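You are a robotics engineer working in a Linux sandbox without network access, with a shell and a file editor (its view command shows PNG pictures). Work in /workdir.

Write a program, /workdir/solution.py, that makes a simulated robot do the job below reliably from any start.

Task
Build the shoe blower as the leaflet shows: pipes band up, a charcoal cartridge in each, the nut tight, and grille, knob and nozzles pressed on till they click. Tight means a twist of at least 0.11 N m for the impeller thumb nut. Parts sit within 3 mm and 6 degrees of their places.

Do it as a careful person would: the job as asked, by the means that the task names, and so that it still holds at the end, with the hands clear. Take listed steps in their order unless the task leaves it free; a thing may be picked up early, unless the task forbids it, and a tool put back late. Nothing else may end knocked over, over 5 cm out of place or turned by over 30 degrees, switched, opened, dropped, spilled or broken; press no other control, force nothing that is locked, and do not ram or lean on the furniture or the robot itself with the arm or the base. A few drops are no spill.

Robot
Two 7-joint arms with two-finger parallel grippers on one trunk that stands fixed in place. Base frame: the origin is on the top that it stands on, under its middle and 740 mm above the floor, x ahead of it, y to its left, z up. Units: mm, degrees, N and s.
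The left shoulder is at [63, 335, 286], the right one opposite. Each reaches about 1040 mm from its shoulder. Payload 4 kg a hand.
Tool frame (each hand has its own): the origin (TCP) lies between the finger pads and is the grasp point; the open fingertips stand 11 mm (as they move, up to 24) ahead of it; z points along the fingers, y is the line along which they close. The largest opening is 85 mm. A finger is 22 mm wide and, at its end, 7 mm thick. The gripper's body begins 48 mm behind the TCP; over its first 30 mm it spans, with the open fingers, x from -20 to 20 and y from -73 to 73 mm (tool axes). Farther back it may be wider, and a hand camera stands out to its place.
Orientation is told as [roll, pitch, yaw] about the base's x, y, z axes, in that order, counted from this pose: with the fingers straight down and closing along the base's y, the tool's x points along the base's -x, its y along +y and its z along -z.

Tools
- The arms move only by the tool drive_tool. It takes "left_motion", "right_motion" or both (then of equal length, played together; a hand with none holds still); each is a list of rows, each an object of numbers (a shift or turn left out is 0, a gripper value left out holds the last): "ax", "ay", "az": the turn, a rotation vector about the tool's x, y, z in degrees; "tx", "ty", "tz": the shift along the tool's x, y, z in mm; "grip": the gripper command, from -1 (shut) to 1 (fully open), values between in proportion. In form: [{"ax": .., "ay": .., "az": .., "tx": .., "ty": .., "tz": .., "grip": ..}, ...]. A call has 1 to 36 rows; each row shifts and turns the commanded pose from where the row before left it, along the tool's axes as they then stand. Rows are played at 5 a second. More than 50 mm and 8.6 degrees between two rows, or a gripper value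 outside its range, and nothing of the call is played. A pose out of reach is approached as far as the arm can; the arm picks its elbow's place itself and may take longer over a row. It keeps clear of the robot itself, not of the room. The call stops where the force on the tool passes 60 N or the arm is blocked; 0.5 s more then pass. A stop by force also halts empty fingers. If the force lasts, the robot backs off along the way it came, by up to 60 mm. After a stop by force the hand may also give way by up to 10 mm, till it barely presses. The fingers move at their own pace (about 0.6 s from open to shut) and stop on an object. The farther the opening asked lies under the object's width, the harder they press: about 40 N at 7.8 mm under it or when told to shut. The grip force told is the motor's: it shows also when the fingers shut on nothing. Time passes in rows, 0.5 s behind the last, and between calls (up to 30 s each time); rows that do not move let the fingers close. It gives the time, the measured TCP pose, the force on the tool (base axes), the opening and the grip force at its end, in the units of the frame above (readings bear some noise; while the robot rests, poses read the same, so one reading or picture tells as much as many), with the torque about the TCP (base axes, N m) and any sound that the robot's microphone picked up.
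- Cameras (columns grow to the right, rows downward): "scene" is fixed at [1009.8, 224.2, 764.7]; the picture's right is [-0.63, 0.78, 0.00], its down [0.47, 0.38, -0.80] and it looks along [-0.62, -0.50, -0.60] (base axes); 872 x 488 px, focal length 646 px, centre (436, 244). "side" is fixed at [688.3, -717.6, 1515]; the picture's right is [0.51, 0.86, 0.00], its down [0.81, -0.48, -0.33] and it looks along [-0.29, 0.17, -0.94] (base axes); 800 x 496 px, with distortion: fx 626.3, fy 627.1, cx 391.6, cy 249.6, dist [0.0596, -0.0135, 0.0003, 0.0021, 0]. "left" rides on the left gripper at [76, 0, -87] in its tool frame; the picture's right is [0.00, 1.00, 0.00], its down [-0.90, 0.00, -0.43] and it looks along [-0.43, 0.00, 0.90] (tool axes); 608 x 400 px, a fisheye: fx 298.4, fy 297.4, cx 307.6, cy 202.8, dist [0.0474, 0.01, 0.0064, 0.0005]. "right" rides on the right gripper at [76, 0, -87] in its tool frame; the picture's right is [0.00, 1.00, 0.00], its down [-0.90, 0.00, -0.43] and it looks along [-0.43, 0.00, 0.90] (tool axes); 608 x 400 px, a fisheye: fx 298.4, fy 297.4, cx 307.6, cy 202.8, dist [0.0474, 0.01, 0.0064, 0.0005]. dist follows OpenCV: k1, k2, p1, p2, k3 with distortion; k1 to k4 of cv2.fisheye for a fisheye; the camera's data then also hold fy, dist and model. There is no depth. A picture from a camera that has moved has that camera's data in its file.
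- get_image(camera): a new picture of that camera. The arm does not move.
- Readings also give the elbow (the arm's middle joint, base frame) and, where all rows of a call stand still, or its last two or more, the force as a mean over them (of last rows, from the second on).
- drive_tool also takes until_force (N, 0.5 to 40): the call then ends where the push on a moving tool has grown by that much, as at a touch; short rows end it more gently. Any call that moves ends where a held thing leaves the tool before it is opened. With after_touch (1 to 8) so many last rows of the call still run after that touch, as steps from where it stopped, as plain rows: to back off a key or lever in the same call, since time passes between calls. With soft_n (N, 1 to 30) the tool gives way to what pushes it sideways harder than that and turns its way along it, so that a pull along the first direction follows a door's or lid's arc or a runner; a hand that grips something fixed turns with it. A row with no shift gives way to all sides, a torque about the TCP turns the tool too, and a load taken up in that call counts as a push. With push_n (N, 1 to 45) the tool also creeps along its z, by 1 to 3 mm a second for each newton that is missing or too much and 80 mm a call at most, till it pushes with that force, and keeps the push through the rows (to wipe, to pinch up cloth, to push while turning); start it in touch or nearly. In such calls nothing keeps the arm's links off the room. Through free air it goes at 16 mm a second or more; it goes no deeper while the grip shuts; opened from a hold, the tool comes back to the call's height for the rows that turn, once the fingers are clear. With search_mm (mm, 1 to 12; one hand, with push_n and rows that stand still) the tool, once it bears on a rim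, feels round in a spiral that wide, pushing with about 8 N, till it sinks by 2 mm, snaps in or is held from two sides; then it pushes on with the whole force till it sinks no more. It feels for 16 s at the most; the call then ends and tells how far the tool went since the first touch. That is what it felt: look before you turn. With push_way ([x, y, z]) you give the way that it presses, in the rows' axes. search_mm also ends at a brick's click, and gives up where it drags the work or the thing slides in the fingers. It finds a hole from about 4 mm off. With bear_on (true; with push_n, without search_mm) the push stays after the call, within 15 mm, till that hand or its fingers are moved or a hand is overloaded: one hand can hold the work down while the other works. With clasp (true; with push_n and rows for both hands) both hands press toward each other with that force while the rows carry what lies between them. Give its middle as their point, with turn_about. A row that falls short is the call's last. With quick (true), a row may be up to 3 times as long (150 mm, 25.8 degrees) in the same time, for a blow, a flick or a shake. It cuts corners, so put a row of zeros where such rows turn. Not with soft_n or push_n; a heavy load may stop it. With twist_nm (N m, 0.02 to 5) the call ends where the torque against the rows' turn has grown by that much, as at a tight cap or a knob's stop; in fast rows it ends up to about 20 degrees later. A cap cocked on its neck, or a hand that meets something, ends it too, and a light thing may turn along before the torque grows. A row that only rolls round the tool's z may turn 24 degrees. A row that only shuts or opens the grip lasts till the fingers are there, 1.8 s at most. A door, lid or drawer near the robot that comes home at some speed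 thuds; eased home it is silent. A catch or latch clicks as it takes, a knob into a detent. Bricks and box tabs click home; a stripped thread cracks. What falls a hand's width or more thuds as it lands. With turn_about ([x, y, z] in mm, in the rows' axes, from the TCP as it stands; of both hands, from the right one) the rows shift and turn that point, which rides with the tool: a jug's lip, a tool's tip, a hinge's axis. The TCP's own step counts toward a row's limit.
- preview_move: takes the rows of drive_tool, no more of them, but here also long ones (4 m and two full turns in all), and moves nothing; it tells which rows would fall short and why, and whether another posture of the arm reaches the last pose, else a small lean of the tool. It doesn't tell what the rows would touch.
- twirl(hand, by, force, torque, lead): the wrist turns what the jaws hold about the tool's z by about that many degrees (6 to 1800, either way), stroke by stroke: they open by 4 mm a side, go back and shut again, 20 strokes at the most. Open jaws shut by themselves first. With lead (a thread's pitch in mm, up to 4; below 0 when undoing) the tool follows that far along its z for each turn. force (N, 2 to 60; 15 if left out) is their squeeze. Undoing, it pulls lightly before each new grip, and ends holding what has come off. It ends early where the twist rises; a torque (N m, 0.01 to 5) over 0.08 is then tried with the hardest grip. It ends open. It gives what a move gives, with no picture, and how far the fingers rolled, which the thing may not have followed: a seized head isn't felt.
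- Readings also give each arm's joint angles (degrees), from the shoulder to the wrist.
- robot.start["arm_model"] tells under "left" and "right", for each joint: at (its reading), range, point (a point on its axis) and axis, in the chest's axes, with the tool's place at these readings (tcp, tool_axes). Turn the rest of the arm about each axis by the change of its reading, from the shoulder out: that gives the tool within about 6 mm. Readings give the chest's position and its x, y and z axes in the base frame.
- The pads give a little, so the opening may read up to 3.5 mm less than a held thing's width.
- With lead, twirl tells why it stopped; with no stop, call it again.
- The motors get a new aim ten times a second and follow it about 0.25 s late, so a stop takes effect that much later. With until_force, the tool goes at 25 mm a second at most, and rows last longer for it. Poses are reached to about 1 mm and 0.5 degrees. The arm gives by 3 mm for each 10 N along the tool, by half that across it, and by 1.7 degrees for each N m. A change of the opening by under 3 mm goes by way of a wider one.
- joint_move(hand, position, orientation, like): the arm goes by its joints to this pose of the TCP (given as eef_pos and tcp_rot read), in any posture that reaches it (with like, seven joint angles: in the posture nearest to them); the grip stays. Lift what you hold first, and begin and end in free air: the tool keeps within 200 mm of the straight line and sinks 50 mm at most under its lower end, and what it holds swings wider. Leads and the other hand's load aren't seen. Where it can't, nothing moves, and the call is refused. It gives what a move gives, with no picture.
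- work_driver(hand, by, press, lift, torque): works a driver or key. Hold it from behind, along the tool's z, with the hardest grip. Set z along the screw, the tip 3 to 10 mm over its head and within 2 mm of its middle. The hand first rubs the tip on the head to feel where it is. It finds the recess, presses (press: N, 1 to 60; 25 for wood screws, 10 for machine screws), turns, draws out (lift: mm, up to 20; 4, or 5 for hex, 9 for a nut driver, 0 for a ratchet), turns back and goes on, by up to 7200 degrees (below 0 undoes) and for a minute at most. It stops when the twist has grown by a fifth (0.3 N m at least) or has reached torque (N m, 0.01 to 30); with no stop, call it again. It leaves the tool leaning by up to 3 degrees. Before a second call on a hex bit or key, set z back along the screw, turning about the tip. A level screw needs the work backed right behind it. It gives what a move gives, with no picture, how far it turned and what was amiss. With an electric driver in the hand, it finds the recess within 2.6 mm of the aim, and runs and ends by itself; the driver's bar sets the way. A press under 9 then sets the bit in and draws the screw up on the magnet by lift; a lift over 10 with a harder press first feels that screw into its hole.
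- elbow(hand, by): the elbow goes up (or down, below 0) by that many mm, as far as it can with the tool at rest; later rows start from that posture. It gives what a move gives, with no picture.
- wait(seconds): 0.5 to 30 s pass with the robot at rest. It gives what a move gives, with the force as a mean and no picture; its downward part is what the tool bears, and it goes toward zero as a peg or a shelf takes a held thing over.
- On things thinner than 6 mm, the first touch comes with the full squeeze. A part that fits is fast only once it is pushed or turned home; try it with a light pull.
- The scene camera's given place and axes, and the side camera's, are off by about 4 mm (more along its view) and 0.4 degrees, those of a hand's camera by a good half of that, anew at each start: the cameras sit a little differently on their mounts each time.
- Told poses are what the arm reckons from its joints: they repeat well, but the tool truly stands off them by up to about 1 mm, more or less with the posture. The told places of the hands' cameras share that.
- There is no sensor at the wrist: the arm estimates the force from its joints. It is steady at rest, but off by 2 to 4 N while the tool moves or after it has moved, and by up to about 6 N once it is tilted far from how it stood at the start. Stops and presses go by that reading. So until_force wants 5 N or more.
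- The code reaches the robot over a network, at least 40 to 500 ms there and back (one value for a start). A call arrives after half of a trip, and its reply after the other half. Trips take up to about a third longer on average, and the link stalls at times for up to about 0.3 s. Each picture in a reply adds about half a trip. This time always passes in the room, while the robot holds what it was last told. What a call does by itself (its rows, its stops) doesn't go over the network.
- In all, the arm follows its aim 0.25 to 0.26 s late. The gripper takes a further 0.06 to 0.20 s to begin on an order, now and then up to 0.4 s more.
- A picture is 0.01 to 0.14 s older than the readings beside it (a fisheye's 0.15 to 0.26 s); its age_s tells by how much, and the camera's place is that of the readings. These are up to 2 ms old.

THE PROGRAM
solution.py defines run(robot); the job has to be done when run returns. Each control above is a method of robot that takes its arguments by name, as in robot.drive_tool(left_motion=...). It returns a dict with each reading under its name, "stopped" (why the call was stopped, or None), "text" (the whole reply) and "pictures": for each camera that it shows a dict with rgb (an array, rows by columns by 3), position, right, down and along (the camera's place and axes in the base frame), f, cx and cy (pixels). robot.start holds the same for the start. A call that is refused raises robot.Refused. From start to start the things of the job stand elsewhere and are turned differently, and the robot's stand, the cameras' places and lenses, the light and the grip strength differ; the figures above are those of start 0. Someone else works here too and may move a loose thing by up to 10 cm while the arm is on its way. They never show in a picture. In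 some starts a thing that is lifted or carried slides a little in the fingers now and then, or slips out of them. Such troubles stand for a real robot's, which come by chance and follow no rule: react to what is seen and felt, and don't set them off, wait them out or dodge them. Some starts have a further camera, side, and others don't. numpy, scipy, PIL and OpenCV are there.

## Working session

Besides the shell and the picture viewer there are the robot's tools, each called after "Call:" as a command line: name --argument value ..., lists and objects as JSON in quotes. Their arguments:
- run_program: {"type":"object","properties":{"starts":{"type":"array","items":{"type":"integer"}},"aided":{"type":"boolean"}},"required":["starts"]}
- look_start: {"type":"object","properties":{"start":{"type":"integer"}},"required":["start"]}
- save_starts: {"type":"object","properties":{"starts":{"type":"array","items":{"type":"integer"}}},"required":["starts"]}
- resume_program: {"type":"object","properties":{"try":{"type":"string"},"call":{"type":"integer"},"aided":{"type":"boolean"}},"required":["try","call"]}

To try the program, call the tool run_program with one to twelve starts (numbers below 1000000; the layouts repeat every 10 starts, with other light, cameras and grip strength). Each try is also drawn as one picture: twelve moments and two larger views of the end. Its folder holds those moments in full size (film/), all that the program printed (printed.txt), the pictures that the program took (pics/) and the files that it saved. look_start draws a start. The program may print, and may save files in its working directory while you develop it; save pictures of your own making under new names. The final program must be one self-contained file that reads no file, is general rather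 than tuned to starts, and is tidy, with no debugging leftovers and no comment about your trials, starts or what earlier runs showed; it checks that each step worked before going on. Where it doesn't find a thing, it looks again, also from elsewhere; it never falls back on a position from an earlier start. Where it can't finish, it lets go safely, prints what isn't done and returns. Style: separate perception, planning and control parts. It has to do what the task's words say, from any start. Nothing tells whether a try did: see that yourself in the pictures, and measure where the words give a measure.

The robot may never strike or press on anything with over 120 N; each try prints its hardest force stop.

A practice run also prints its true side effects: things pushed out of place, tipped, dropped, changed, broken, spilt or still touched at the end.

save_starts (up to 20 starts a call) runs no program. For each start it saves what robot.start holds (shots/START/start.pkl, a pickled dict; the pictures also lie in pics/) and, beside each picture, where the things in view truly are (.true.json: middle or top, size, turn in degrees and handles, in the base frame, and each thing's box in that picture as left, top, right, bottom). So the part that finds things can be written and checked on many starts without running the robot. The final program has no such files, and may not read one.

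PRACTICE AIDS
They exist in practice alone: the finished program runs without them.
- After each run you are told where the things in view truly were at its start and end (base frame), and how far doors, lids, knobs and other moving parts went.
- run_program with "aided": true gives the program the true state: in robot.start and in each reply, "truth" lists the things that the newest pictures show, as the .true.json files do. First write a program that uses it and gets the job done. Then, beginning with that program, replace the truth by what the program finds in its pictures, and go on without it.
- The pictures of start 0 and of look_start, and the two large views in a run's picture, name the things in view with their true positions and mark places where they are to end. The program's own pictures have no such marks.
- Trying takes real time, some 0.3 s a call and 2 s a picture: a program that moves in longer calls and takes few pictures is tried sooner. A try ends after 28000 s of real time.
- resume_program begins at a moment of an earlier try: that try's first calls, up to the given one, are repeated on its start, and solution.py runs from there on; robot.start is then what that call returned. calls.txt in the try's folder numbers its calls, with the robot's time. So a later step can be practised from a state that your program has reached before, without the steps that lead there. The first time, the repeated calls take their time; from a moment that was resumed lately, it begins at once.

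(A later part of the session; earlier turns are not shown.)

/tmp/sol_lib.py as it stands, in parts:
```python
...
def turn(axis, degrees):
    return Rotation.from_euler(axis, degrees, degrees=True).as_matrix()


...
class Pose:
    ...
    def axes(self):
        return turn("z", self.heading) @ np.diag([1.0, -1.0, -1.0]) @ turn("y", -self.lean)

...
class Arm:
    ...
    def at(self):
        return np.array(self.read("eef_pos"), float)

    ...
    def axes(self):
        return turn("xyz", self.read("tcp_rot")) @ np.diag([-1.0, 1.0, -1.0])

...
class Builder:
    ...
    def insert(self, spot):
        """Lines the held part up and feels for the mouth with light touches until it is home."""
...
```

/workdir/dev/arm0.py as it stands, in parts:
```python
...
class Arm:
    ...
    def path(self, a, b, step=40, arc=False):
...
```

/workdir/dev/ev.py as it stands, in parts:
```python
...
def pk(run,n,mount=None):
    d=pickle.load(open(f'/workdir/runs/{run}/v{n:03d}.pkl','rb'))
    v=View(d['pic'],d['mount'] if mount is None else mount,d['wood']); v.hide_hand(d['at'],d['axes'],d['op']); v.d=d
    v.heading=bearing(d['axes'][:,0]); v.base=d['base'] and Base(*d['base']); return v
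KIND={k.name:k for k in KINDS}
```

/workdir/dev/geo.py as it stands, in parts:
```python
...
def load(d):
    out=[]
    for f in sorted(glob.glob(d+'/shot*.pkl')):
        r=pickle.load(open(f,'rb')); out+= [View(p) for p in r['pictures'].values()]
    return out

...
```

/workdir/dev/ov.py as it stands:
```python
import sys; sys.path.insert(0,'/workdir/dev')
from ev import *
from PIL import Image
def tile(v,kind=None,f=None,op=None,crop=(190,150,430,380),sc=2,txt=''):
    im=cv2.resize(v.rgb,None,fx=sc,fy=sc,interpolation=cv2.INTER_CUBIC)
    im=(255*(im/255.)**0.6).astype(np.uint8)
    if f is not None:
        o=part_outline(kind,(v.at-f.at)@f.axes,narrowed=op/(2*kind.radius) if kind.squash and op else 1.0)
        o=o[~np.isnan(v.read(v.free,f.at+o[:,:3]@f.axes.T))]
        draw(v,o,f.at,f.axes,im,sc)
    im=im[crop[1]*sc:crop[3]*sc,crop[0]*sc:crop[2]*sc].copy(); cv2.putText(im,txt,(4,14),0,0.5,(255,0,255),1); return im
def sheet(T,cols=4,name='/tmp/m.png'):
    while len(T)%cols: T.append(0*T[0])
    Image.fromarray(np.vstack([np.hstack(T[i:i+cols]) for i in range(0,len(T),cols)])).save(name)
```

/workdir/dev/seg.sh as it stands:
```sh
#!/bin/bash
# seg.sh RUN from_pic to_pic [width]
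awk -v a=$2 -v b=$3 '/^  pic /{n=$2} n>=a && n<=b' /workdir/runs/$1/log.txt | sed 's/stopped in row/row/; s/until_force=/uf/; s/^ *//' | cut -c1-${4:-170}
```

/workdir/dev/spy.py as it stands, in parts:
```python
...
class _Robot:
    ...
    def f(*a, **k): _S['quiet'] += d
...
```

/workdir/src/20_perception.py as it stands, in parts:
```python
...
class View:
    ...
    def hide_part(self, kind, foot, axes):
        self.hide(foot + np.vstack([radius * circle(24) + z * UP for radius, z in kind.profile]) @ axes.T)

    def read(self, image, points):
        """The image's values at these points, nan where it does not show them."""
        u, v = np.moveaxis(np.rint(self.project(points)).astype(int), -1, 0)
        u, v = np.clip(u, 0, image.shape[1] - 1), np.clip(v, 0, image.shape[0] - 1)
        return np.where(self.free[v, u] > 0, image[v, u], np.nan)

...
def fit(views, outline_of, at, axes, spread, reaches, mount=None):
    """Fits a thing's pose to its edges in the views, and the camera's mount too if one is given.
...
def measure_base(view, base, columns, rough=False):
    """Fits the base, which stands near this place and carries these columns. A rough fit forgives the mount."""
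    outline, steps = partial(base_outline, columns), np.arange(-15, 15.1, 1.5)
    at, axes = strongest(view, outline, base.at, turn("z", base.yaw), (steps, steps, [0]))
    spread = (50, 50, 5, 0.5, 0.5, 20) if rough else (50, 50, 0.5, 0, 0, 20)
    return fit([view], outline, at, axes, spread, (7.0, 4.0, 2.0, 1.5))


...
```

View /workdir/runs/015_start24/film.png

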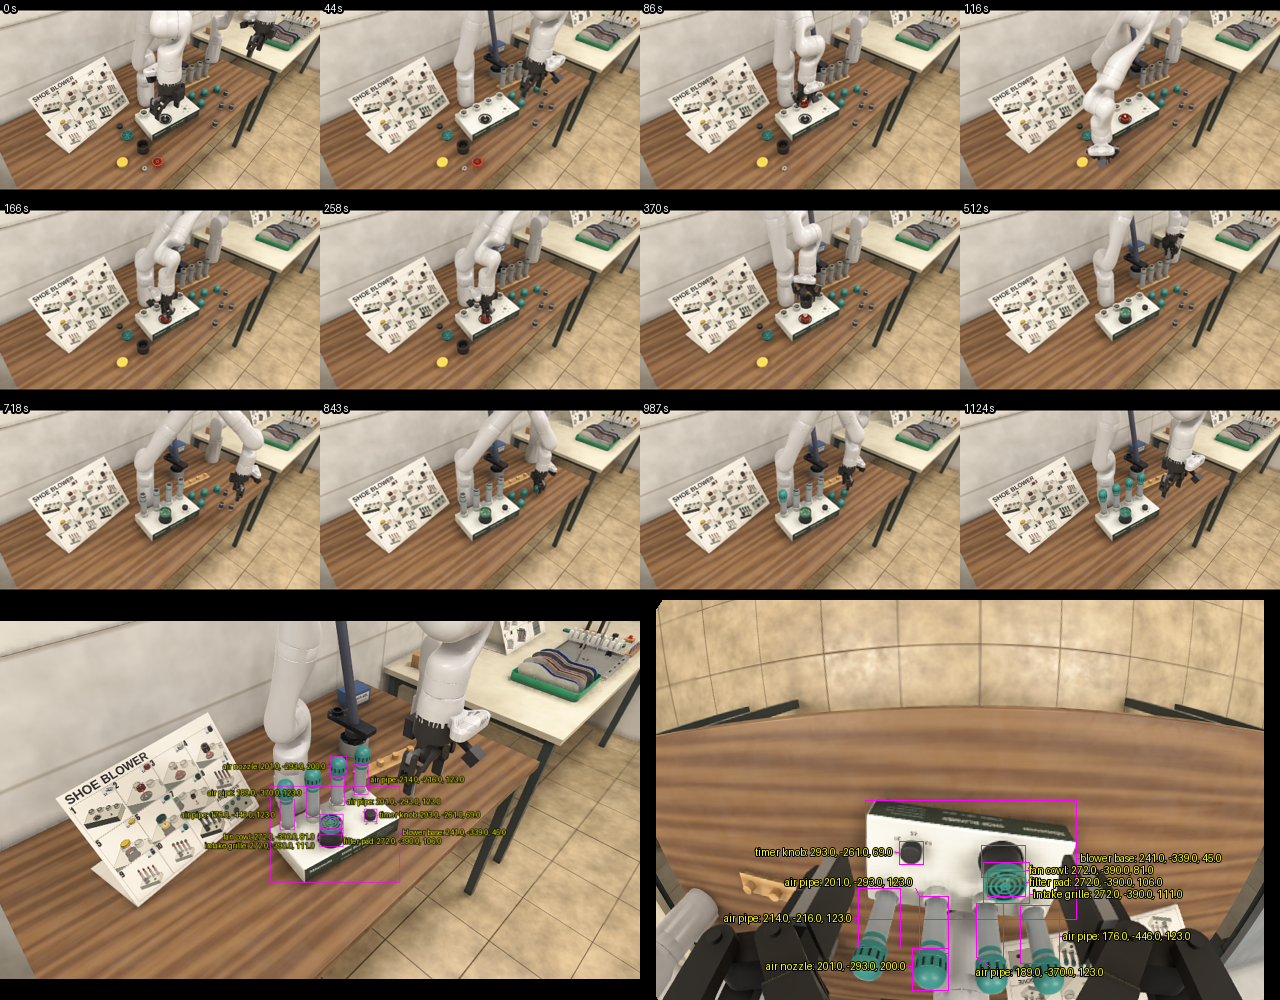

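```bash
cd /workdir; dev/seg.sh 015_start25 62 65 330; echo ......; dev/seg.sh 015_start25 96 100; echo ......; dev/seg.sh 015_start29 40 43; echo ......; dev/seg.sh 015_start2 37 41 220
```

```text
pic 62 call 189
held [ 270.09 -242.97   60.48] tilt 0.1  <knob [269.0, -243.0] z60.0 t0>
RELEASE
t391 1rows -> [ 272.5 -240.9   87.6] h23 l7.5 F[-1.1, -0.7, 0.8] Tz0.19 op43.9/0.1  
t392 4rows -> [ 272.7 -241.2  128.6] h23 l7.5 F[-0.2, -0.1, -0.2] Tz0.17 op43.9/0.0  
pic 63 call 192
part knob [ 270.13 -243.26   59.93] s0.99 v1.00 off [ 0.52 -0.2  -0.07] <knob [269.0, -243.0] z60.0 t0>
MOUNT_PART pipe (-117.0, 47.8)
FETCH pipe (-117.0, 47.8)
APPROACH pipe (-117.0, 47.8)
plan pipe@[136.  88.] pose[136.  88. 129.]h80l0 roll 0
!! TROUBLE Stuck the arm fell short of its pose
t396 18rows -> [259.3 -58.1 207.2] h54 l3.1 F[-0.3, -0.4, 0.6] Tz0.17 op84.7/0.0  
TEXT ['right hand out of reach, approached as far as the arm can: row 10 (row 10: joint 1 at its end (1 is at the shoulder); short by 9.0 mm and 1.0 degrees)'] [175.4, -37.7, 93.9, 113.3, 38.3, 71.7, -42.6]
UNSTICK
t398 6rows -> [259.2 -58.7 329.6] h54 l3.1 F[-0.9, -0.8, -0.8] Tz0.18 op84.7/0.1  
BACK_OUT
t405 1rows -> [ 459.9 -329.8  329.9] h0 l-0.1 F[-1.2, 0.3, 0.1] Tz0.09 op84.7/0.1  
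t407 4rows -> [ 459.8 -329.6  360.2] h0 l-0.1 F[-1.0, -0.8, -0.2] Tz0.13 op84.7/0.0  
MOUNT_PART pipe (-117.0, 47.8)
FETCH pipe (-117.0, 47.8)
APPROACH pipe (-117.0, 47.8)
plan pipe@[136.  88.] pose[136.  88. 129.]h80l0 roll 0
t412 21rows -> [136.6  87.4 220.3] h80 l0.3 F[-0.4, -0.1, -0.9] Tz0.11 op84.7/0.1  
pic 64 call 199
note pip(136,23)2.0 noz(283,130)2.0 noz(209,47)2.0 car(269,-8)2.0 car(339,22)2.0 pip(136,88)2.0 pip(136,-42)1.6 car(371,-72)2.0 | lacks ['nut-1']
plan pipe@[136.  88.] pose[136.  88. 129.]h80l0 roll 0
t415 5rows -> [135.8  88.5 175.7] h80 l-0.0 F[-0.5, 0.5, -0.1] Tz0.09 op45.9/0.0  
pic 65 call 201
part pipe [135.53  88.47   9.95] s0.89 v1.00 off [-0.09  0.   -0.05] <pipe [135.0, 88.0] z10.0 t0>
t418 11rows uf9.0 -> [135.9  89.1 129.2] h79 l-0.0 F[-1.4, -0.4, 0.1] Tz0.11 op45.9/0.1  
t419 2rows -> [135.8  89.2 129.4] h79 l-0.0 F[-1.4, -0.3, 0.2] Tz0.07 op31.3/37.6  
......
pic 96 call 271
held [ 178.91 -228.14   85.15] tilt -0.0  <pipe [178.0, -228.0] z85.0 t0>
base [ 248.93 -334.75   -0.08] s0.95 v0.53 yaw 101.50 off [ 0.34 -0.67]
t520 2rows -> [ 177.2 -228.6  204.3] h51 l0.0 F[-0.7, 0.0, -1.1] Tz0.06 op30.9/37.6  
pic 97 call 273
held [ 178.37 -228.77   85.24] tilt -0.1  <pipe [177.0, -229.0] z85.0 t0>
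base [ 248.97 -334.62   -0.06] s0.92 v0.54 yaw 101.49 off [0.03 0.12]
t521 2rows -> [ 177.5 -229.9  203.7] h51 l0.0 F[-1.4, -0.2, -1.4] Tz0.05 op30.9/38.1  
pic 98 call 275
held [ 178.89 -229.82   84.65] tilt -0.1  <pipe [178.0, -230.0] z85.0 t0>
base [ 248.36 -331.75    0.02] s0.49 v0.67 yaw 101.45 off [-0.61  2.88]
!! TROUBLE BaseMoved the base has been moved
LOOK_FOR_BASE
FIND_BASE
t524 13rows -> [ 279.9 -335.   334.1] h-1 l-0.1 F[-1.2, 0.8, -0.5] Tz0.08 op30.9/37.4  
pic 99 call 277
held [ 281.15 -336.05  215.05] tilt -0.2  <pipe [280.0, -335.0] z215.0 t0>
base [ 248.98 -333.75   -0.07] s0.97 v0.94 yaw 101.31 off [2.73 2.57]
MOUNT_PART pipe (117.0, 47.8)
INSERT (117.0, 47.8)
HOVER (117.0, 47.8)
t529 12rows -> [ 168.7 -239.6  252.3] h50 l0.2 F[-0.7, 0.6, -0.9] Tz0.05 op30.9/37.7  
pic 100 call 279
held [ 169.71 -239.6   133.39] tilt 0.1  <pipe [169.0, -240.0] z133.0 t0>
base [ 248.91 -334.27   -0.15] s0.73 v0.90 yaw 101.35 off [-0.07 -0.52]
LINE_UP (117.0, 47.8) [ 179.01 -228.97   78.  ]
t530 5rows -> [ 178.8 -228.8  203.8] h50 l0.2 F[-0.9, 0.1, 0.1] Tz0.12 op30.9/38.1  
......
pic 40 call 139
note fil(277,-668)2.0 gri(252,-578)2.0 kno(208,-648)2.0 | lacks []
plan filter pad@[ 277. -668.] pose[ 277. -668.   29.]h-57l0 roll 0
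t321 5rows -> [ 277.3 -667.6   50.5] h-57 l-0.1 F[-0.4, 0.2, 0.9] Tz0.08 op62.8/0.1  
pic 41 call 141
part filter pad [ 277.21 -668.22    0.06] s0.95 v1.00 off [-0.27 -0.17  0.06] <pad [278.0, -669.0] z0.0 t0>
t322 6rows uf9.0 -> [ 277.5 -668.7   29.5] h-57 l-0.1 F[0.2, 0.6, 2.0] Tz-0.04 op62.8/0.1  
t325 7rows -> [ 277.  -668.8   29.1] h-57 l-0.0 F[-0.3, -0.3, 0.6] Tz-0.08 op42.3/0.0  
!! TROUBLE Trouble the fingers missed the filter pad
BACK_OUT
t327 1rows -> [ 277.4 -668.8   29.4] h-57 l-0.1 F[-0.6, 0.7, 0.1] Tz0.01 op52.4/0.1  
t329 4rows -> [ 277.  -668.7   59.2] h-57 l-0.1 F[-0.9, 0.2, 0.1] Tz-0.05 op52.4/0.0  
MOUNT_PART filter pad (-45.0, -38.0)
FETCH filter pad (-45.0, -38.0)
APPROACH filter pad (-45.0, -38.0)
plan filter pad@[ 277. -668.] pose[ 277. -668.   29.]h-57l0 roll 0
t331 9rows -> [ 277.7 -667.3   93.4] h-57 l-0.0 F[-1.2, 0.1, 0.7] Tz0.05 op85.1/0.1  
pic 42 call 147
note fil(277,-669)2.0 gri(252,-579)2.0 kno(209,-648)2.0 | lacks []
plan filter pad@[ 277. -669.] pose[ 277. -669.   29.]h-57l0 roll 0
t334 5rows -> [ 276.7 -669.3   50.5] h-57 l0.1 F[-0.8, -0.5, -0.1] Tz-0.03 op63.2/0.0  
pic 43 call 149
part filter pad [ 276.33 -668.9    -0.01] s0.97 v1.00 off [-0.18  0.05 -0.01] <pad [277.0, -669.0] z0.0 t0>
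t336 6rows uf9.0 -> [ 276.7 -669.5   28.6] h-57 l0.1 F[-1.8, 0.4, 0.2] Tz-0.02 op63.2/0.0  
t338 7rows -> [ 276.8 -669.3   29.8] h-57 l-0.0 F[-1.5, 0.3, 2.8] Tz-0.08 op34.0/8.0  
......
pic 37 call 134
note fil(396,-692)2.0 | lacks []
plan filter pad@[ 396. -692.] pose[ 396. -692.   29.]h-47l0 roll 0
t348 5rows -> [ 395.7 -691.7   49.9] h-47 l-0.3 F[-0.6, -0.2, -2.5] Tz0.18 op63.2/0.0  
pic 38 call 136
part filter pad [ 395.26 -691.94    0.23] s0.98 v1.00 off [-0.43  0.37  0.23] <pad [396.0, -692.0] z0.0 t0>
t350 6rows uf9.0 -> [ 395.6 -691.9   28.6] h-47 l-0.3 F[-0.6, 0.6, -1.0] Tz0.14 op62.8/0.2  
!! TROUBLE Dropped it slipped out of the fingers
t353 7rows -> [ 395.7 -691.9   29. ] h-47 l-0.3 F[-0.2, -0.3, -1.7] Tz0.13 op38.6/9.5 row 7 : the held thing left the tool 
FIND_AGAIN
SURVEY [filter pad] [ 395.7 -691.9   29. ]
MOUNT_PART filter pad (-45.0, -38.0)
FETCH filter pad (-45.0, -38.0)
APPROACH filter pad (-45.0, -38.0)
plan filter pad@[ 396. -692.] pose[ 396. -692.   29.]h-47l0 roll 0
t356 10rows -> [ 395.2 -692.8   93.3] h-47 l-0.1 F[-0.3, 0.5, -0.4] Tz0.15 op85.0/0.1  
pic 39 call 140
note fil(396,-692)2.0 | lacks []
plan filter pad@[ 396. -692.] pose[ 396. -692.   29.]h-47l0 roll 0
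t359 5rows -> [ 395.5 -691.1   50.4] h-47 l-0.1 F[-0.9, 1.0, -2.3] Tz0.21 op63.2/0.1  
pic 40 call 142
part filter pad [ 391.1  -688.18    0.  ] s0.02 v1.00 off [-4.46  3.61  0.  ] 
plan filter pad@[ 396. -692.] pose[ 396. -692.   29.]h-47l0 roll 0
t362 9rows -> [ 396.  -692.4   94.2] h-47 l0.2 F[-1.5, -1.0, 0.3] Tz0.2 op85.0/0.1  
pic 41 call 144
note fil(330,-666)1.0 | lacks []
plan filter pad@[ 330. -666.] pose[ 330. -666.   29.]h-51l0 roll 0
t366 10rows -> [ 329.7 -666.    94.3] h-51 l-0.0 F[0.6, -0.3, 0.1] Tz0.16 op85.0/0.0  
```

```bash
cd /workdir; dev/seg.sh 015_start24 141 178 | grep -v '^pic\|^t[0-9]* [12]rows\|LOWER' | cut -c1-150 | sed 's/<cartridge[^>]*>//' | head -90
```

```text
grip [293.46  45.     0.07] off [-0.78  0.5   0.07] 55
t848 7rows -> [295.   45.4  83.4] h58 l0.1 F[0.7, 1.5, 0.6] Tz-0.09 op40.9/27.7  
held [293.38  44.45  55.69] tilt 0.3  
INSERT (-117.0, 47.8)
HOVER (-117.0, 47.8)
t856 32rows -> [ 165.1 -437.9  274. ] h-45 l-0.5 F[0.3, 1.5, 0.7] Tz-0.07 op40.5/26.2  
held [ 163.52 -435.99  246.48] tilt -0.1  
base [ 241.86 -339.08   -0.14] s0.69 v1.00 yaw 80.72 off [ 0.41 -0.83]
part pipe [ 175.97 -445.77   58.01] s0.41 v0.51 off [0.16 1.06 0.01]  <pipe [176.0, -446.0] z58.0 t0>
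LINE_UP (-117.0, 47.8) [ 175.81 -446.84  193.  ]
t859 4rows -> [ 177.1 -449.2  233.3] h-45 l-0.5 F[0.9, 1.9, 2.2] Tz0.05 op40.5/27.0  
held [ 175.59 -447.28  205.5 ] tilt -0.1   <pipe [176.0, -446.0] z58.0 t0>
base [ 242.35 -337.25    0.11] s0.88 v0.93 yaw 80.69 off [0.49 1.82]
part pipe [ 176.16 -445.58   58.01] s0.76 v0.39 off [0.35 1.26 0.01]  <pipe [176.0, -446.0] z58.0 t0>
held [ 176.19 -445.32  206.68] tilt -0.1   <pipe [176.0, -446.0] z58.0 t0>
base [ 242.11 -337.43    0.09] s0.93 v0.93 yaw 80.70 off [-0.24 -0.17]
part pipe [ 176.08 -445.65   58.01] s0.86 v0.39 off [-0.08 -0.07  0.01]  <pipe [176.0, -446.0] z58.0 t0>
t865 21rows uf9.0 -> [ 178.2 -446.7  215.4] h-45 l-0.5 F[-0.3, 1.9, 1.5] Tz0.02 op40.5/26.0 row 13 : FORCE 
held [ 176.94 -445.28  187.58] tilt -0.1   <pipe [176.0, -446.0] z58.0 t0>
held [ 176.51 -445.21  196.47] tilt -0.1   <pipe [176.0, -446.0] z58.0 t0>
t872 16rows uf9.0 -> [ 177.8 -447.2  215.1] h-45 l-0.4 F[0.1, 1.2, 1.8] Tz-0.08 op40.5/27.1 row 7 : FORCE 
held [ 176.51 -445.51  187.67] tilt 0.0   <pipe [176.0, -446.0] z58.0 t0>
held [ 175.85 -445.79  195.36] tilt -0.0   <pipe [176.0, -446.0] z58.0 t0>
t879 15rows uf9.0 -> [ 177.5 -448.   215.4] h-45 l-0.4 F[-0.5, 1.0, 2.4] Tz-0.09 op40.5/26.6 row 7 : FORCE 
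held [ 176.1  -446.12  187.77] tilt 0.0   <pipe [176.0, -446.0] z58.0 t0>
held [ 175.3  -445.51  195.33] tilt -0.0   <pipe [176.0, -446.0] z58.0 t0>
t885 15rows uf9.0 -> [ 177.6 -447.7  215.2] h-45 l-0.4 F[0.1, 2.0, 3.1] Tz-0.05 op40.5/26.7 row 7 : FORCE 
held [ 176.12 -445.51  187.37] tilt 0.0   <pipe [176.0, -446.0] z58.0 t0>
held [ 175.47 -446.08  196.06] tilt -0.0   <pipe [176.0, -446.0] z58.0 t0>
t892 16rows uf9.0 -> [ 177.1 -447.1  215. ] h-45 l-0.5 F[0.3, 1.6, 2.3] Tz-0.16 op40.5/26.6 row 7 : FORCE 
held [ 175.88 -445.16  187.62] tilt -0.0   <pipe [176.0, -446.0] z58.0 t0>
held [ 175.52 -445.24  196.  ] tilt -0.0   <pipe [176.0, -446.0] z58.0 t0>
t899 16rows uf9.0 -> [ 177.2 -447.6  214.8] h-45 l-0.5 F[0.0, 1.9, 2.6] Tz-0.05 op40.5/26.3 row 7 : FORCE 
held [ 175.72 -445.97  187.69] tilt -0.1   <pipe [176.0, -446.0] z58.0 t0>
held [ 175.22 -446.25  195.5 ] tilt -0.0   <pipe [176.0, -446.0] z58.0 t0>
t906 15rows uf9.0 -> [ 176.4 -447.   215.1] h-45 l-0.5 F[0.6, 0.6, 1.6] Tz-0.24 op40.5/26.6 row 7 : FORCE 
held [ 175.14 -445.15  187.79] tilt -0.1   <pipe [176.0, -446.0] z58.0 t0>
held [ 174.42 -445.54  195.41] tilt -0.0   <pipe [176.0, -446.0] z58.0 t0>
t912 15rows uf9.0 -> [ 178.6 -448.4  218.5] h-45 l-0.5 F[0.2, 0.6, 3.7] Tz-0.12 op40.5/27.1 row 6 : FORCE 
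held [ 177.37 -446.33  190.93] tilt -0.0   <pipe [176.0, -446.0] z58.0 t0>
held [ 177.24 -446.16  195.69] tilt -0.1   <pipe [176.0, -446.0] z58.0 t0>
t918 15rows uf9.0 -> [ 177.5 -449.1  215.5] h-45 l-0.5 F[0.5, 1.6, 1.6] Tz-0.12 op40.5/26.5 row 7 : FORCE 
held [ 176.35 -447.11  187.7 ] tilt -0.0   <pipe [176.0, -447.0] z58.0 t0>
held [ 175.31 -447.07  195.3 ] tilt -0.1   <pipe [176.0, -446.0] z58.0 t0>
t925 15rows uf9.0 -> [ 177.  -448.8  218.3] h-45 l-0.5 F[0.2, 1.1, 2.8] Tz-0.04 op40.5/26.9 row 5 : FORCE 
held [ 175.74 -446.9   190.62] tilt -0.0   <pipe [176.0, -446.0] z58.0 t0>
held [ 175.13 -446.07  195.89] tilt -0.1   <pipe [176.0, -446.0] z58.0 t0>
t931 15rows uf9.0 -> [ 177.9 -447.   215.2] h-45 l-0.5 F[-0.2, 0.1, 3.2] Tz0.08 op40.5/26.7 row 7 : FORCE 
held [ 176.51 -445.46  187.6 ] tilt -0.1   <pipe [176.0, -446.0] z58.0 t0>
held [ 175.93 -444.74  195.5 ] tilt -0.1   <pipe [176.0, -446.0] z58.0 t0>
t938 15rows uf9.0 -> [ 177.4 -445.9  215.7] h-45 l-0.5 F[-0.1, 2.1, 2.8] Tz-0.04 op40.5/26.5 row 6 : FORCE 
held [ 176.32 -443.92  188.27] tilt -0.1   <pipe [176.0, -446.0] z58.0 t0>
held [ 176.5  -444.16  195.61] tilt -0.0   <pipe [176.0, -446.0] z58.0 t0>
t944 15rows uf9.0 -> [ 176.4 -448.2  215.2] h-45 l-0.6 F[0.3, 1.8, 1.2] Tz-0.04 op40.5/26.8 row 7 : FORCE 
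held [ 175.61 -446.11  187.79] tilt -0.2   <pipe [176.0, -446.0] z58.0 t0>
held [ 174.89 -446.35  195.44] tilt 0.3   <pipe [176.0, -446.0] z58.0 t0>
t951 15rows uf9.0 -> [ 176.6 -447.7  215.3] h-45 l-0.3 F[0.3, 0.9, 3.0] Tz-0.05 op40.5/26.8 row 7 : FORCE 
held [ 175.35 -445.69  187.7 ] tilt 0.1   <pipe [176.0, -446.0] z58.0 t0>
held [ 174.34 -445.83  195.69] tilt 0.1   <pipe [176.0, -446.0] z58.0 t0>
HOVER (-117.0, 47.8)
t957 4rows -> [ 168.  -435.1  275.8] h-45 l-0.4 F[1.5, 0.4, 0.7] Tz-0.08 op40.5/26.6  
held [ 166.55 -433.43  248.14] tilt -0.0  
base [ 241.96 -338.84    0.01] s0.68 v1.00 yaw 80.71 off [-0.15 -1.41]
part pipe [ 176.73 -445.93   58.01] s0.57 v0.49 off [0.83 0.66 0.01]  <pipe [176.0, -446.0] z58.0 t0>
LINE_UP (-117.0, 47.8) [ 175.89 -446.58  193.  ]
t960 5rows -> [ 176.6 -447.8  233.9] h-45 l-0.4 F[0.8, 1.7, 1.8] Tz-0.06 op40.5/26.3  
held [ 175.46 -446.32  206.14] tilt -0.0   <pipe [176.0, -446.0] z58.0 t0>
base [ 242.56 -337.35    0.09] s0.98 v0.94 yaw 80.70 off [0.61 1.49]
part pipe [ 176.32 -445.79   58.  ] s0.80 v0.39 off [0.42 0.79 0.  ]  <pipe [176.0, -446.0] z58.0 t0>
held [ 176.68 -446.29  206.35] tilt -0.0   <pipe [176.0, -446.0] z58.0 t0>
base [ 242.39 -337.15    0.07] s0.98 v0.92 yaw 80.70 off [-0.17  0.2 ]
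part pipe [ 176.03 -445.63   58.01] s0.86 v0.39 off [-0.28  0.16  0.01]  <pipe [176.0, -446.0] z58.0 t0>
held [ 176.05 -445.63  206.14] tilt -0.0   <pipe [176.0, -446.0] z58.0 t0>
base [ 242.39 -337.26    0.12] s0.97 v0.93 yaw 80.73 off [-0.   -0.11]
part pipe [ 176.12 -445.75   58.01] s0.76 v0.39 off [ 0.08 -0.11  0.01]  <pipe [176.0, -446.0] z58.0 t0>
t969 21rows uf9.0 -> [ 177.8 -447.3  209.4] h-45 l-0.4 F[0.3, 1.0, 1.3] Tz0.03 op40.5/26.6 row 15 : FORCE 
held [ 176.47 -445.51  181.94] tilt -0.0   <pipe [177.0, -447.0] z59.0 t0>
t972 8rows uf15.0 -> [ 178.7 -447.2  205.7] h-45 l-0.9 F[1.3, 0.9, 1.8] Tz-0.27 op40.5/27.3 row 6 : FORCE snap
```

```bash
cd /workdir; grep -B4 -A1 SLID runs/015_*/log.txt | sed 's/runs.015_//; s/.log.txt//; s/  */ /g' | cut -c1-170; grep -B6 -A3 "left the tool" runs/013_*/log.txt | sed 's/runs.013_//; s/.log.txt//; s/  */ /g' | cut -c1-170
```

```text
start2- base [ 318.52 -355.96 0.42] s0.99 v0.44 yaw 81.03 off [-0.1 -0.34]
start2-LINE_UP (-45.0, -38.0) [ 349.04 -406.34 90. ]
start2- t102 5rows -> [ 349.3 -405.2 123.7] h-14 l-0.0 F[-0.3, 0.5, -1.7] Tz0.33 op21.1/23.2 
start2- pic 22 call 49
start2: held [ 348.63 -405.99 99.48] tilt -0.1 SLID [-0. 0. 2.16] <impeller [350.0, -406.0] z61.0 t0> <nut [349.0, -405.0] z99.0 t0>
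start2- base [ 318.82 -355.8 0.76] s0.99 v0.42 yaw 81.04 off [0.3 0.16]
--
start2-INSERT (-39.0, 47.8)
start2-HOVER (-39.0, 47.8)
start2- t765 27rows -> [ 257.4 -375. 276.7] h-56 l-0.4 F[0.5, -2.2, 0.6] Tz0.2 op40.6/22.8 
start2- pic 154 call 399
start2: held [ 257.65 -375.58 251. ] tilt -0.2 SLID [0. 0.09 2.82] 
start2- base [ 319.37 -355.76 0.07] s1.00 v0.82 yaw 81.22 off [0.98 0.72]
--
start24-INSERT (85.0, -38.0)
start24-HOVER (85.0, -38.0)
start24- t475 20rows -> [ 283.8 -265.8 154.8] h16 l8.1 F[1.3, 0.0, 2.2] Tz0.0 op29.6/28.2 
start24- pic 59 call 187
start24: held [ 281.18 -265.87 129.13] tilt 0.1 SLID [-0. 0.06 1.36] <knob [282.0, -266.0] z129.0 t2>
start24- base [ 241.91 -337.61 0.73] s0.94 v0.37 yaw 80.65 off [-0.65 1.21]
--
start24- base [ 242.18 -337.2 0.13] s0.86 v0.92 yaw 80.74 off [0.09 0.36]
start24-LINE_UP (-117.0, 47.8) [ 176.18 -444.99 78. ]
start24- t533 5rows -> [ 176.3 -445.7 204. ] h-45 l-0.5 F[-0.5, 2.1, -0.2] Tz-0.03 op31.9/27.7 
start24- pic 73 call 219
start24: held [ 175.76 -445.21 84.64] tilt -0.1 SLID [ 0. -0.02 -0.4 ] <pipe [176.0, -446.0] z85.0 t0>
start24- base [ 242.27 -337.38 -0.12] s0.80 v0.51 yaw 80.70 off [ 0.09 -0.17]
start2- t344 3rows -> [ 351.4 -406.1 133.9] h-15 l23.6 F[0.0, 0.0, 0.1] op37.1/3.6 
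start2- pic 46
start2- held [ 349.35 -406.25 110.94] s0.98 v0.79 off [-0.15 -0.11 -0.06] tilt -0.0 <impeller [349.0, -406.0] z61.0 t0> <cowl [350.0, -406.0] z58.0 t0> <pad [343.0, -404.
start2- base [ 319.27 -356.02 0.61] s0.90 v0.39 yaw 81.03 off [ 0.43 -0.1 ]
start2-LOWER 9.0
start2-!! TROUBLE Dropped it slipped out of the fingers
start2: t347 7rows until_force=9.0 -> [ 352.3 -406.3 124.3] h-15 l23.5 F[0.4, -0.9, 0.9] op36.7/2.4 stopped in row 7 : the held thing left the tool 
start2-SURVEY [filter pad] [ 352.3 -406.3 124.3]
start2- t350 8rows -> [ 351.7 -406.1 270.3] h-15 l-0.0 F[0.1, 0.6, -1.3] op85.0/0.2 {'heard': 'thud, thud, thud'}
start2- pic 47
--
start3- t319 7rows -> [ 369.1 -685.8 84.3] h-49 l-0.3 F[1.1, 1.2, 0.2] op37.4/3.9 
start3- pic 40
start3- held [ 369.26 -686.58 55.52] s0.75 v0.74 off [0.14 0.25 0.03] tilt 0.0 <pad [369.0, -685.0] z55.0 t0>
start3-INSERT (-45.0, -38.0)
start3-HOVER (-45.0, -38.0)
start3-!! TROUBLE Dropped it slipped out of the fingers
start3: t322 18rows -> [ 381.2 -636.9 196.5] h-44 l-0.4 F[0.9, 1.6, -1.4] op36.4/0.1 stopped in row 7 : the held thing left the tool {'heard': 'thud'}
start3-SURVEY [filter pad] [ 381.2 -636.9 196.5]
start3- t324 6rows -> [ 379.5 -638.8 270.1] h-44 l0.1 F[0.2, -0.7, -0.2] op85.3/0.1 
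start3- pic 41
```

```bash
cd /workdir; dev/seg.sh 015_start28 58 82 | grep -v '^pic\|^t[0-9]* [12]rows\|LOWER' | cut -c1-130 | head -48
```

```text
grip [ 188.12 -681.89    0.08] off [-0.2  -0.28  0.08] 41
t460 7rows -> [ 188.2 -682.    81.1] h-70 l0.0 F[-0.3, -0.5, -0.8] Tz-0.08 op30.0/29.7  
held [ 187.77 -681.84   55.17] tilt -0.1  <knob [188.0, -683.0] z55.0 t0>
INSERT (85.0, -38.0)
HOVER (85.0, -38.0)
t467 24rows -> [ 285.8 -277.8  155.3] h13 l-0.2 F[-0.2, -0.9, -0.8] Tz0.0 op30.0/29.7  
held [ 285.8  -277.19  129.19] tilt -0.3  <knob [286.0, -278.0] z129.0 t0>
base [ 259.58 -357.14    0.4 ] s0.92 v0.29 yaw 87.37 off [ 0.56 -0.  ]
LINE_UP (85.0, -38.0) [ 301.44 -273.97   74.  ]
t469 5rows -> [ 302.3 -274.8  106.5] h13 l-0.0 F[-0.4, -0.4, -1.1] Tz0.06 op30.0/30.0  
held [ 301.95 -274.47   80.79] tilt -0.1  <knob [303.0, -275.0] z80.0 t0>
base [ 259.21 -357.09    0.7 ] s1.00 v0.18 yaw 87.37 off [-0.37  0.06]
held [ 301.09 -273.77   80.66] tilt -0.2  <knob [302.0, -275.0] z80.0 t0>
base [ 258.86 -357.16    0.62] s0.94 v0.18 yaw 87.54 off [-0.72 -0.01]
t475 17rows uf9.0 -> [ 301.3 -274.2   96.2] h13 l-0.0 F[-1.7, -1.4, 0.2] Tz-0.17 op30.0/29.8 row 9 : FORCE 
held [ 301.04 -273.74   69.77] tilt -0.1  <knob [302.0, -275.0] z70.0 t0>
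held [ 301.17 -273.79   77.18] tilt -0.2  <knob [302.0, -275.0] z77.0 t0>
t481 15rows uf9.0 -> [ 301.7 -274.4   96.4] h13 l-0.0 F[-0.5, -0.7, 1.5] Tz-0.04 op30.0/29.4 row 7 : FORCE 
held [ 301.12 -273.92   70.38] tilt -0.1  <knob [302.0, -275.0] z70.0 t0>
held [ 302.29 -273.98   76.76] tilt -0.2  <knob [303.0, -275.0] z77.0 t0>
t487 15rows uf9.0 -> [ 301.3 -274.5   96. ] h13 l-0.0 F[-0.6, 0.4, -0.2] Tz-0.01 op30.0/29.9 row 6 : FORCE 
held [ 300.78 -274.04   69.99] tilt -0.1  <knob [302.0, -275.0] z70.0 t0>
held [ 301.25 -274.64   77.08] tilt -0.1  <knob [302.0, -276.0] z77.0 t0>
t494 15rows uf9.0 -> [ 302.8 -274.5   97.2] h13 l-0.0 F[-0.1, 0.0, 0.3] Tz-0.04 op30.0/29.6 row 6 : FORCE 
held [ 302.1  -273.8    71.22] tilt -0.1  <knob [303.0, -275.0] z71.0 t0>
held [ 302.46 -273.4    76.38] tilt -0.1  <knob [303.0, -274.0] z76.0 t0>
t500 15rows uf9.0 -> [ 302.4 -275.9   97.2] h13 l-0.0 F[0.4, -0.8, 0.7] Tz0.08 op30.0/29.8 row 6 : FORCE 
held [ 301.79 -275.46   71.12] tilt -0.1  <knob [303.0, -276.0] z71.0 t0>
held [ 301.78 -275.61   76.87] tilt -0.2  <knob [303.0, -276.0] z77.0 t0>
t506 15rows uf9.0 -> [ 302.5 -273.    97.3] h13 l-0.0 F[-0.1, 0.2, 0.2] Tz-0.01 op30.0/29.5 row 6 : FORCE 
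held [ 301.8  -272.73   71.41] tilt -0.1  <knob [303.0, -274.0] z71.0 t0>
held [ 301.86 -272.57   76.38] tilt -0.1  <knob [303.0, -274.0] z76.0 t0>
t512 15rows uf9.0 -> [ 302.8 -274.9   97.1] h13 l-0.0 F[0.9, -0.6, 0.5] Tz-0.13 op30.0/29.4 row 6 : FORCE 
held [ 302.44 -274.36   70.99] tilt -0.1  <knob [303.0, -275.0] z71.0 t0>
held [ 302.16 -274.46   76.78] tilt -0.1  <knob [303.0, -275.0] z77.0 t0>
t519 15rows uf9.0 -> [ 301.1 -275.7   97.1] h13 l-0.0 F[0.5, -1.6, -0.4] Tz-0.14 op30.0/29.4 row 6 : FORCE 
held [ 300.74 -275.66   70.99] tilt -0.1  <knob [302.0, -276.0] z71.0 t0>
held [ 301.04 -275.49   76.49] tilt -0.1  <knob [302.0, -276.0] z76.0 t0>
t525 15rows uf9.0 -> [ 301.  -273.9   96.1] h13 l-0.0 F[-0.3, -2.5, -0.7] Tz-0.03 op30.0/30.0 row 6 : FORCE 
held [ 300.42 -273.57   69.82] tilt -0.1  <knob [301.0, -274.0] z70.0 t0>
held [ 300.8  -272.92   76.96] tilt -0.2  <knob [302.0, -274.0] z77.0 t0>
t532 15rows uf9.0 -> [ 301.2 -274.5   86.4] h13 l-0.0 F[-0.5, 0.6, 0.4] Tz0.0 op30.0/29.5 row 11 : FORCE snap
held [ 301.06 -274.16   60.01] tilt -0.1  <knob [302.0, -275.0] z60.0 t0>
RELEASE
t536 4rows -> [ 301.7 -275.3  127.4] h13 l-0.1 F[-0.5, -1.6, 0.1] Tz-0.05 op44.0/0.1  
part knob [ 301.   -274.16   59.97] s0.97 v1.00 off [-0.44 -0.19 -0.03] <knob [302.0, -275.0] z60.0 t0>
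MOUNT_PART pipe (-117.0, 47.8)
FETCH pipe (-117.0, 47.8)
```

```bash
cd /workdir; for r in runs/015_start{12,2,24,25,26,28,29}; do echo $r $(grep -c note $r/log.txt) $(grep note $r/log.txt | grep -o "'[a-z]*-[0-9]'" | sort | uniq -c); done; grep -m4 note runs/015_start25/log.txt | cut -c1-330; grep -h note runs/015_start25/log.txt | grep -o 'nut([^ ]*' | sort | uniq -c; for r in runs/015_start{12,2,24,25,26,28,29}; do awk '/^SURVEY/{s=1} /^MOUNT_PART/{if(s){print n; exit}} s&&/note/{n++}' $r/log.txt; done | xargs; python3 - <<'E'
import pickle
for s in range(10):
    d=pickle.load(open(f'/workdir/shots/{s}/start.pkl','rb')); print(s,d['left_eef_pos'],d['left_tcp_rot'],d['right_eef_pos'],d['right_tcp_rot'],d['right_joint angles'],d['chest position'])
E
```

```text
runs/015_start12 34 4 'car-1' 31 'kno-1' 6 'noz-1'
runs/015_start2 24 1 'car-1' 2 'kno-1'
runs/015_start24 22
runs/015_start25 24 1 'kno-1' 23 'nut-1'
runs/015_start26 21 2 'noz-1'
runs/015_start28 21 2 'noz-1'
runs/015_start29 25 1 'kno-1'
      note imp(381,-559)1.0 nut(451,-557)1.0 fil(414,-657)1.0 noz(309,-89)1.0 noz(401,-246)1.0 car(271,-9)1.0 car(372,-72)0.9 car(420,-110)0.9 car(339,21)0.7 cow(292,-552)0.2 | lacks ['gri1', 'kno1', 'pip4', 'noz2']
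      note imp(382,-558)2.0 nut(451,-558)2.0 gri(136,-577)1.0 fil(415,-657)2.0 kno(108,-655)0.9 cow(292,-553)1.0 nut(30,-639)0.3 | lacks ['nut-1', 'pip4', 'noz2']
      note pip(136,88)1.0 pip(136,23)1.0 pip(136,-107)1.0 noz(283,130)1.0 noz(209,47)1.0 noz(309,-90)2.0 noz(400,-246)2.0 car(419,-110)1.9 car(370,-72)1.9 car(268,-8)1.7 car(339,22)1.3 kno(131,-43)0.1 | lacks ['nut-1', 'kno-1', 'pip1']
      note pip(136,88)2.0 pip(136,23)2.0 noz(210,47)2.0 noz(310,-90)2.0 noz(400,-246)2.0 nut(451,-558)2.0 pip(137,-42)0.8 pip(136,-107)1.9 car(420,-110)2.0 car(270,-8)2.0 car(371,-73)2.0 imp(381,-558)2.0 | lacks ['nut-1']
      1 nut(30,-639)0.3
      1 nut(451,-557)1.0
      2 nut(451,-558)2.0
      1 nut(452,-556)2.0
      1 nut(452,-557)2.0
11 3 3 4 3 3 4
0 [543.1, -26.8, 289.8] [0.0, -0.1, 0.1] [441.3, -609.4, 309.2] [0.0, 0.1, 0.1] [-19.5, 23.7, 26.3, 77.9, -10.3, 80.8, -134.5] [0.0, 0.2, 285.8]
1 [459.6, -9.7, 371.4] [0.0, 0.0, 0.0] [212.8, -780.0, 294.0] [0.0, 0.0, 0.0] [-47.8, 25.8, 37.3, 80.0, -15.6, 79.3, -94.8] [-0.0, 0.1, 285.6]
2 [457.9, -42.7, 366.7] [0.0, 0.0, 0.0] [430.9, -608.9, 290.0] [0.0, 0.0, 0.0] [-25.6, 22.4, 17.2, 82.2, -6.6, 76.4, -136.9] [-0.1, 0.0, 285.8]
3 [459.1, -26.0, 371.0] [0.0, 0.0, 0.0] [464.6, -493.8, 303.8] [0.0, 0.0, 0.0] [9.7, 21.4, 46.3, 86.5, -15.6, 78.8, -142.3] [-0.1, 0.0, 285.9]
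4 [459.2, -20.9, 370.9] [0.0, 0.0, 0.0] [170.9, -662.1, 350.9] [-0.1, -0.1, -0.1] [-45.3, 5.1, 29.5, 93.6, -2.6, 81.9, -105.1] [0.1, 0.0, 285.7]
5 [458.5, -31.7, 362.1] [0.0, -0.1, -0.1] [465.6, -519.3, 289.1] [0.0, -0.1, -0.1] [3.0, 22.7, 41.6, 86.4, -15.3, 76.6, -140.1] [-0.1, -0.0, 285.9]
6 [455.3, -60.4, 369.8] [0.1, 0.1, 0.1] [211.2, -780.3, 265.6] [0.1, 0.0, 0.1] [-55.3, 25.4, 25.2, 83.3, -11.0, 73.8, -98.5] [0.1, 0.2, 285.8]
7 [457.3, 48.7, 372.0] [-0.1, 0.0, 0.1] [437.0, -392.0, 356.6] [-0.1, 0.0, 0.0] [46.1, 18.4, 76.5, 88.5, -17.8, 87.2, -149.4] [-0.0, -0.2, 285.9]
8 [457.9, -34.0, 371.3] [0.0, 0.0, 0.0] [449.3, -583.4, 262.4] [0.0, 0.0, 0.0] [-15.9, 24.1, 26.0, 86.0, -10.8, 72.3, -136.8] [0.1, 0.1, 285.8]
9 [453.2, -78.0, 371.5] [0.0, -0.1, 0.0] [425.2, -545.5, 289.1] [0.0, 0.1, 0.1] [-7.6, 18.0, 31.6, 90.5, -9.7, 74.3, -139.3] [0.1, -0.0, 285.8]
```

```bash
cd /workdir; cat > /tmp/a.py <<'E'
import sys; sys.path.insert(0,'/workdir/dev')
from ov import *
import re
# all base checks of the batch: fit straight from the prior vs search first
rows=[]
for run in sorted(glob.glob('/workdir/runs/015_start*')):
    L=open(run+'/log.txt').read().split('\n'); run=run.split('/')[-1]; n=0; todo=[]
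    for l in L:
        if l.startswith('  pic'): n=int(l.split()[1])
        m=re.match(r' +base .* s([\d.]+) v([\d.]+)',l)
        if m and n>6 and float(m[1])<0.8: todo.append(n)
    for n in todo[:8]:
        v=pk(run,n); d=v.d
        if d['hold']:
            k,iv,op=d['hold']; v.hide_part(KIND[k],v.at+v.axes@iv[0],v.axes@iv[1])
        a=measure_base(v,v.base,d['mounted'])
        b=fit([v],partial(base_outline,d['mounted']),v.base.at,turn('z',v.base.yaw),(50,50,.5,0,0,20),(2.5,1.5,1.5))
        c=fit([v],partial(base_outline,d['mounted']),v.base.at,turn('z',v.base.yaw),(50,50,.5,0,0,20),(4,2,1.5))
        print(run,n,'z%.0f v%.2f'%(v.at[2],a.seen),*['| s%.2f %s'%(f.support,f.at-v.base.at) for f in (a,b,c)])
E
python3 /tmp/a.py
```

```text
015_start12 118 z335 v1.00 | s0.71 [ 0.58 -0.4  -0.09] | s0.72 [ 0.58 -0.4  -0.12] | s0.72 [ 0.58 -0.4  -0.1 ]
015_start12 119 z335 v1.00 | s0.69 [ 0.41 -0.04 -0.06] | s0.69 [ 0.41 -0.04 -0.08] | s0.69 [ 0.41 -0.04 -0.07]
015_start12 120 z335 v1.00 | s0.70 [ 0.23 -0.23  0.07] | s0.70 [ 0.25 -0.25 -0.01] | s0.70 [ 0.24 -0.24  0.05]
015_start12 145 z334 v1.00 | s0.68 [0.13 0.33 0.12] | s0.68 [0.13 0.34 0.1 ] | s0.68 [0.13 0.34 0.12]
015_start12 146 z334 v1.00 | s0.69 [0.17 0.32 0.07] | s0.68 [0.18 0.32 0.04] | s0.69 [0.18 0.32 0.06]
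015_start12 153 z363 v0.98 | s0.79 [-0.33 -2.01  0.13] | s0.76 [ 0.02 -0.58 -0.16] | s0.76 [ 0.02 -0.6  -0.16]
015_start12 154 z322 v1.00 | s0.69 [-0.01  0.09 -0.07] | s0.69 [ 0.    0.08 -0.1 ] | s0.69 [-0.    0.09 -0.09]
015_start12 155 z322 v1.00 | s0.69 [ 0.23 -0.31 -0.02] | s0.68 [ 0.26 -0.32 -0.09] | s0.69 [ 0.24 -0.31 -0.04]
015_start2 75 z285 v0.67 | s0.73 [-0.35 -0.17 -0.15] | s0.73 [-0.34 -0.11 -0.18] | s0.73 [-0.33 -0.12 -0.18]
015_start2 112 z328 v1.00 | s0.79 [-0.31 -0.19  0.28] | s0.79 [-0.31 -0.19  0.28] | s0.79 [-0.31 -0.19  0.28]
015_start2 144 z358 v0.97 | s0.76 [-0.18 -1.08  0.  ] | s0.77 [-0.18 -1.07  0.01] | s0.76 [-0.18 -1.08  0.  ]
015_start2 145 z316 v0.98 | s0.79 [-0.28 -0.3   0.35] | s0.79 [-0.28 -0.3   0.34] | s0.79 [-0.28 -0.3   0.35]
015_start2 146 z316 v0.99 | s0.79 [-0.37 -0.31  0.25] | s0.79 [-0.38 -0.31  0.25] | s0.79 [-0.38 -0.31  0.25]
015_start2 177 z356 v0.89 | s0.76 [-0.45  1.83  0.18] | s0.67 [-0.47  0.24 -0.13] | s0.76 [-0.45  1.81  0.18]
015_start24 98 z335 v0.87 | s0.76 [-0.78  0.13 -0.31] | s0.76 [-0.78  0.04 -0.34] | s0.76 [-0.77  0.06 -0.33]
015_start24 101 z286 v0.54 | s0.76 [-0.33  0.97 -0.03] | s0.85 [-0.4   0.11 -0.11] | s0.86 [-0.39  0.08 -0.11]
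015_start24 108 z376 v1.00 | s0.71 [ 0.64 -0.56 -0.16] | s0.71 [ 0.64 -0.56 -0.15] | s0.71 [ 0.64 -0.56 -0.16]
015_start24 109 z330 v1.00 | s0.65 [-0.26 -1.16 -0.12] | s0.65 [-0.26 -1.16 -0.11] | s0.65 [-0.25 -1.16 -0.12]
015_start24 133 z376 v1.00 | s0.76 [ 0.17  1.65 -0.03] | s0.75 [-0.06 -0.21 -0.24] | s0.75 [-0.05 -0.13 -0.21]
015_start24 143 z357 v1.00 | s0.69 [ 0.41 -0.83 -0.14] | s0.69 [ 0.41 -0.83 -0.14] | s0.69 [ 0.41 -0.83 -0.14]
015_start24 174 z358 v1.00 | s0.68 [-0.15 -1.41  0.01] | s0.72 [ 0.23  0.38 -0.14] | s0.72 [ 0.25  0.39 -0.16]
015_start24 208 z360 v1.00 | s0.78 [-0.22  1.91  0.01] | s0.74 [-0.45 -0.06 -0.29] | s0.74 [-0.44 -0.04 -0.29]
015_start25 95 z343 v0.90 | s0.71 [-0.63 -0.07 -0.31] | s0.71 [-0.61 -0.11 -0.33] | s0.71 [-0.61 -0.1  -0.33]
015_start25 98 z295 v0.67 | s0.49 [-0.61  2.88  0.02] | s0.82 [-0.07  0.56 -0.08] | s0.84 [-0.06  0.57 -0.08]
015_start25 100 z343 v0.90 | s0.73 [-0.07 -0.52 -0.15] | s0.72 [-0.08 -0.52 -0.15] | s0.73 [-0.07 -0.52 -0.15]
015_start25 101 z295 v0.67 | s0.64 [-0.66  2.9   0.  ] | s0.95 [ 0.11 -0.43 -0.04] | s0.95 [ 0.12 -0.43 -0.04]
015_start25 108 z385 v0.94 | s0.74 [ 0.74 -1.95  0.09] | s0.60 [ 0.52 -0.4  -0.15] | s0.64 [ 0.52 -0.26 -0.22]
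015_start25 140 z339 v1.00 | s0.70 [ 0.26 -0.06  0.19] | s0.69 [ 0.29 -0.02  0.02] | s0.69 [ 0.26 -0.05  0.15]
015_start25 141 z339 v1.00 | s0.72 [0.41 0.19 0.08] | s0.72 [ 0.44  0.21 -0.02] | s0.71 [0.42 0.19 0.06]
015_start25 148 z368 v0.95 | s0.70 [ 1.52 -3.22 -0.08] | s0.77 [ 1.24 -0.92 -0.42] | s0.78 [ 1.25 -0.89 -0.45]
015_start26 96 z290 v0.66 | s0.65 [-0.05  2.59 -0.01] | s0.90 [ 0.12 -0.65 -0.15] | s0.89 [ 0.12 -0.65 -0.16]
015_start26 131 z333 v0.98 | s0.65 [ 0.08  1.38 -0.03] | s0.75 [ 0.26 -1.5  -0.21] | s0.75 [ 0.25 -1.49 -0.2 ]
015_start26 132 z333 v0.98 | s0.68 [ 0.37  1.24 -0.12] | s0.81 [ 0.5  -1.66 -0.29] | s0.77 [ 0.47 -1.54 -0.18]
015_start26 175 z361 v0.97 | s0.73 [ 0.15  1.62 -0.16] | s0.78 [ 0.26 -0.85 -0.28] | s0.78 [ 0.26 -0.85 -0.28]
015_start28 113 z336 v0.88 | s0.73 [ 0.28  0.28 -0.24] | s0.75 [ 0.28  0.27 -0.25] | s0.74 [ 0.28  0.26 -0.25]
015_start28 122 z379 v1.00 | s0.76 [-0.11 -0.99  0.11] | s0.76 [-0.12 -0.98  0.12] | s0.76 [-0.12 -0.99  0.12]
015_start28 150 z332 v1.00 | s0.77 [-0.56  0.35  0.39] | s0.78 [-0.54  0.36  0.33] | s0.77 [-0.56  0.35  0.39]
015_start28 157 z361 v1.00 | s0.79 [-0.6  -2.38 -0.11] | s0.79 [-0.6  -2.36 -0.13] | s0.79 [-0.6  -2.38 -0.11]
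015_start29 74 z340 v0.90 | s0.75 [-0.56  0.47 -0.1 ] | s0.74 [-0.11  0.24  0.07] | s0.81 [-0.45  0.42 -0.07]
015_start29 108 z382 v1.00 | s0.78 [-0.2  -0.29  0.24] | s0.77 [-0.21 -0.29  0.25] | s0.76 [-0.21 -0.29  0.25]
015_start29 109 z335 v1.00 | s0.63 [-0.55 -0.88 -0.03] | s0.63 [-0.55 -0.88 -0.03] | s0.64 [-0.55 -0.88 -0.03]
015_start29 110 z335 v1.00 | s0.62 [-0.51 -0.99 -0.01] | s0.70 [-0.2   1.22 -0.14] | s0.62 [-0.51 -0.99 -0.  ]
015_start29 137 z335 v1.00 | s0.70 [ 0.58  0.71 -0.09] | s0.70 [ 0.58  0.71 -0.1 ] | s0.70 [ 0.58  0.71 -0.1 ]
015_start29 138 z335 v1.00 | s0.69 [ 0.57  0.93 -0.02] | s0.79 [ 0.4  -1.41 -0.18] | s0.69 [ 0.57  0.92 -0.01]
015_start29 145 z366 v1.00 | s0.77 [-0.34 -1.8   0.13] | s0.77 [-0.34 -1.8   0.14] | s0.77 [-0.34 -1.79  0.13]
015_start29 146 z324 v0.97 | s0.65 [ 0.13 -1.32  0.01] | s0.71 [ 0.46  1.01 -0.07] | s0.71 [ 0.46  1.   -0.07]
```

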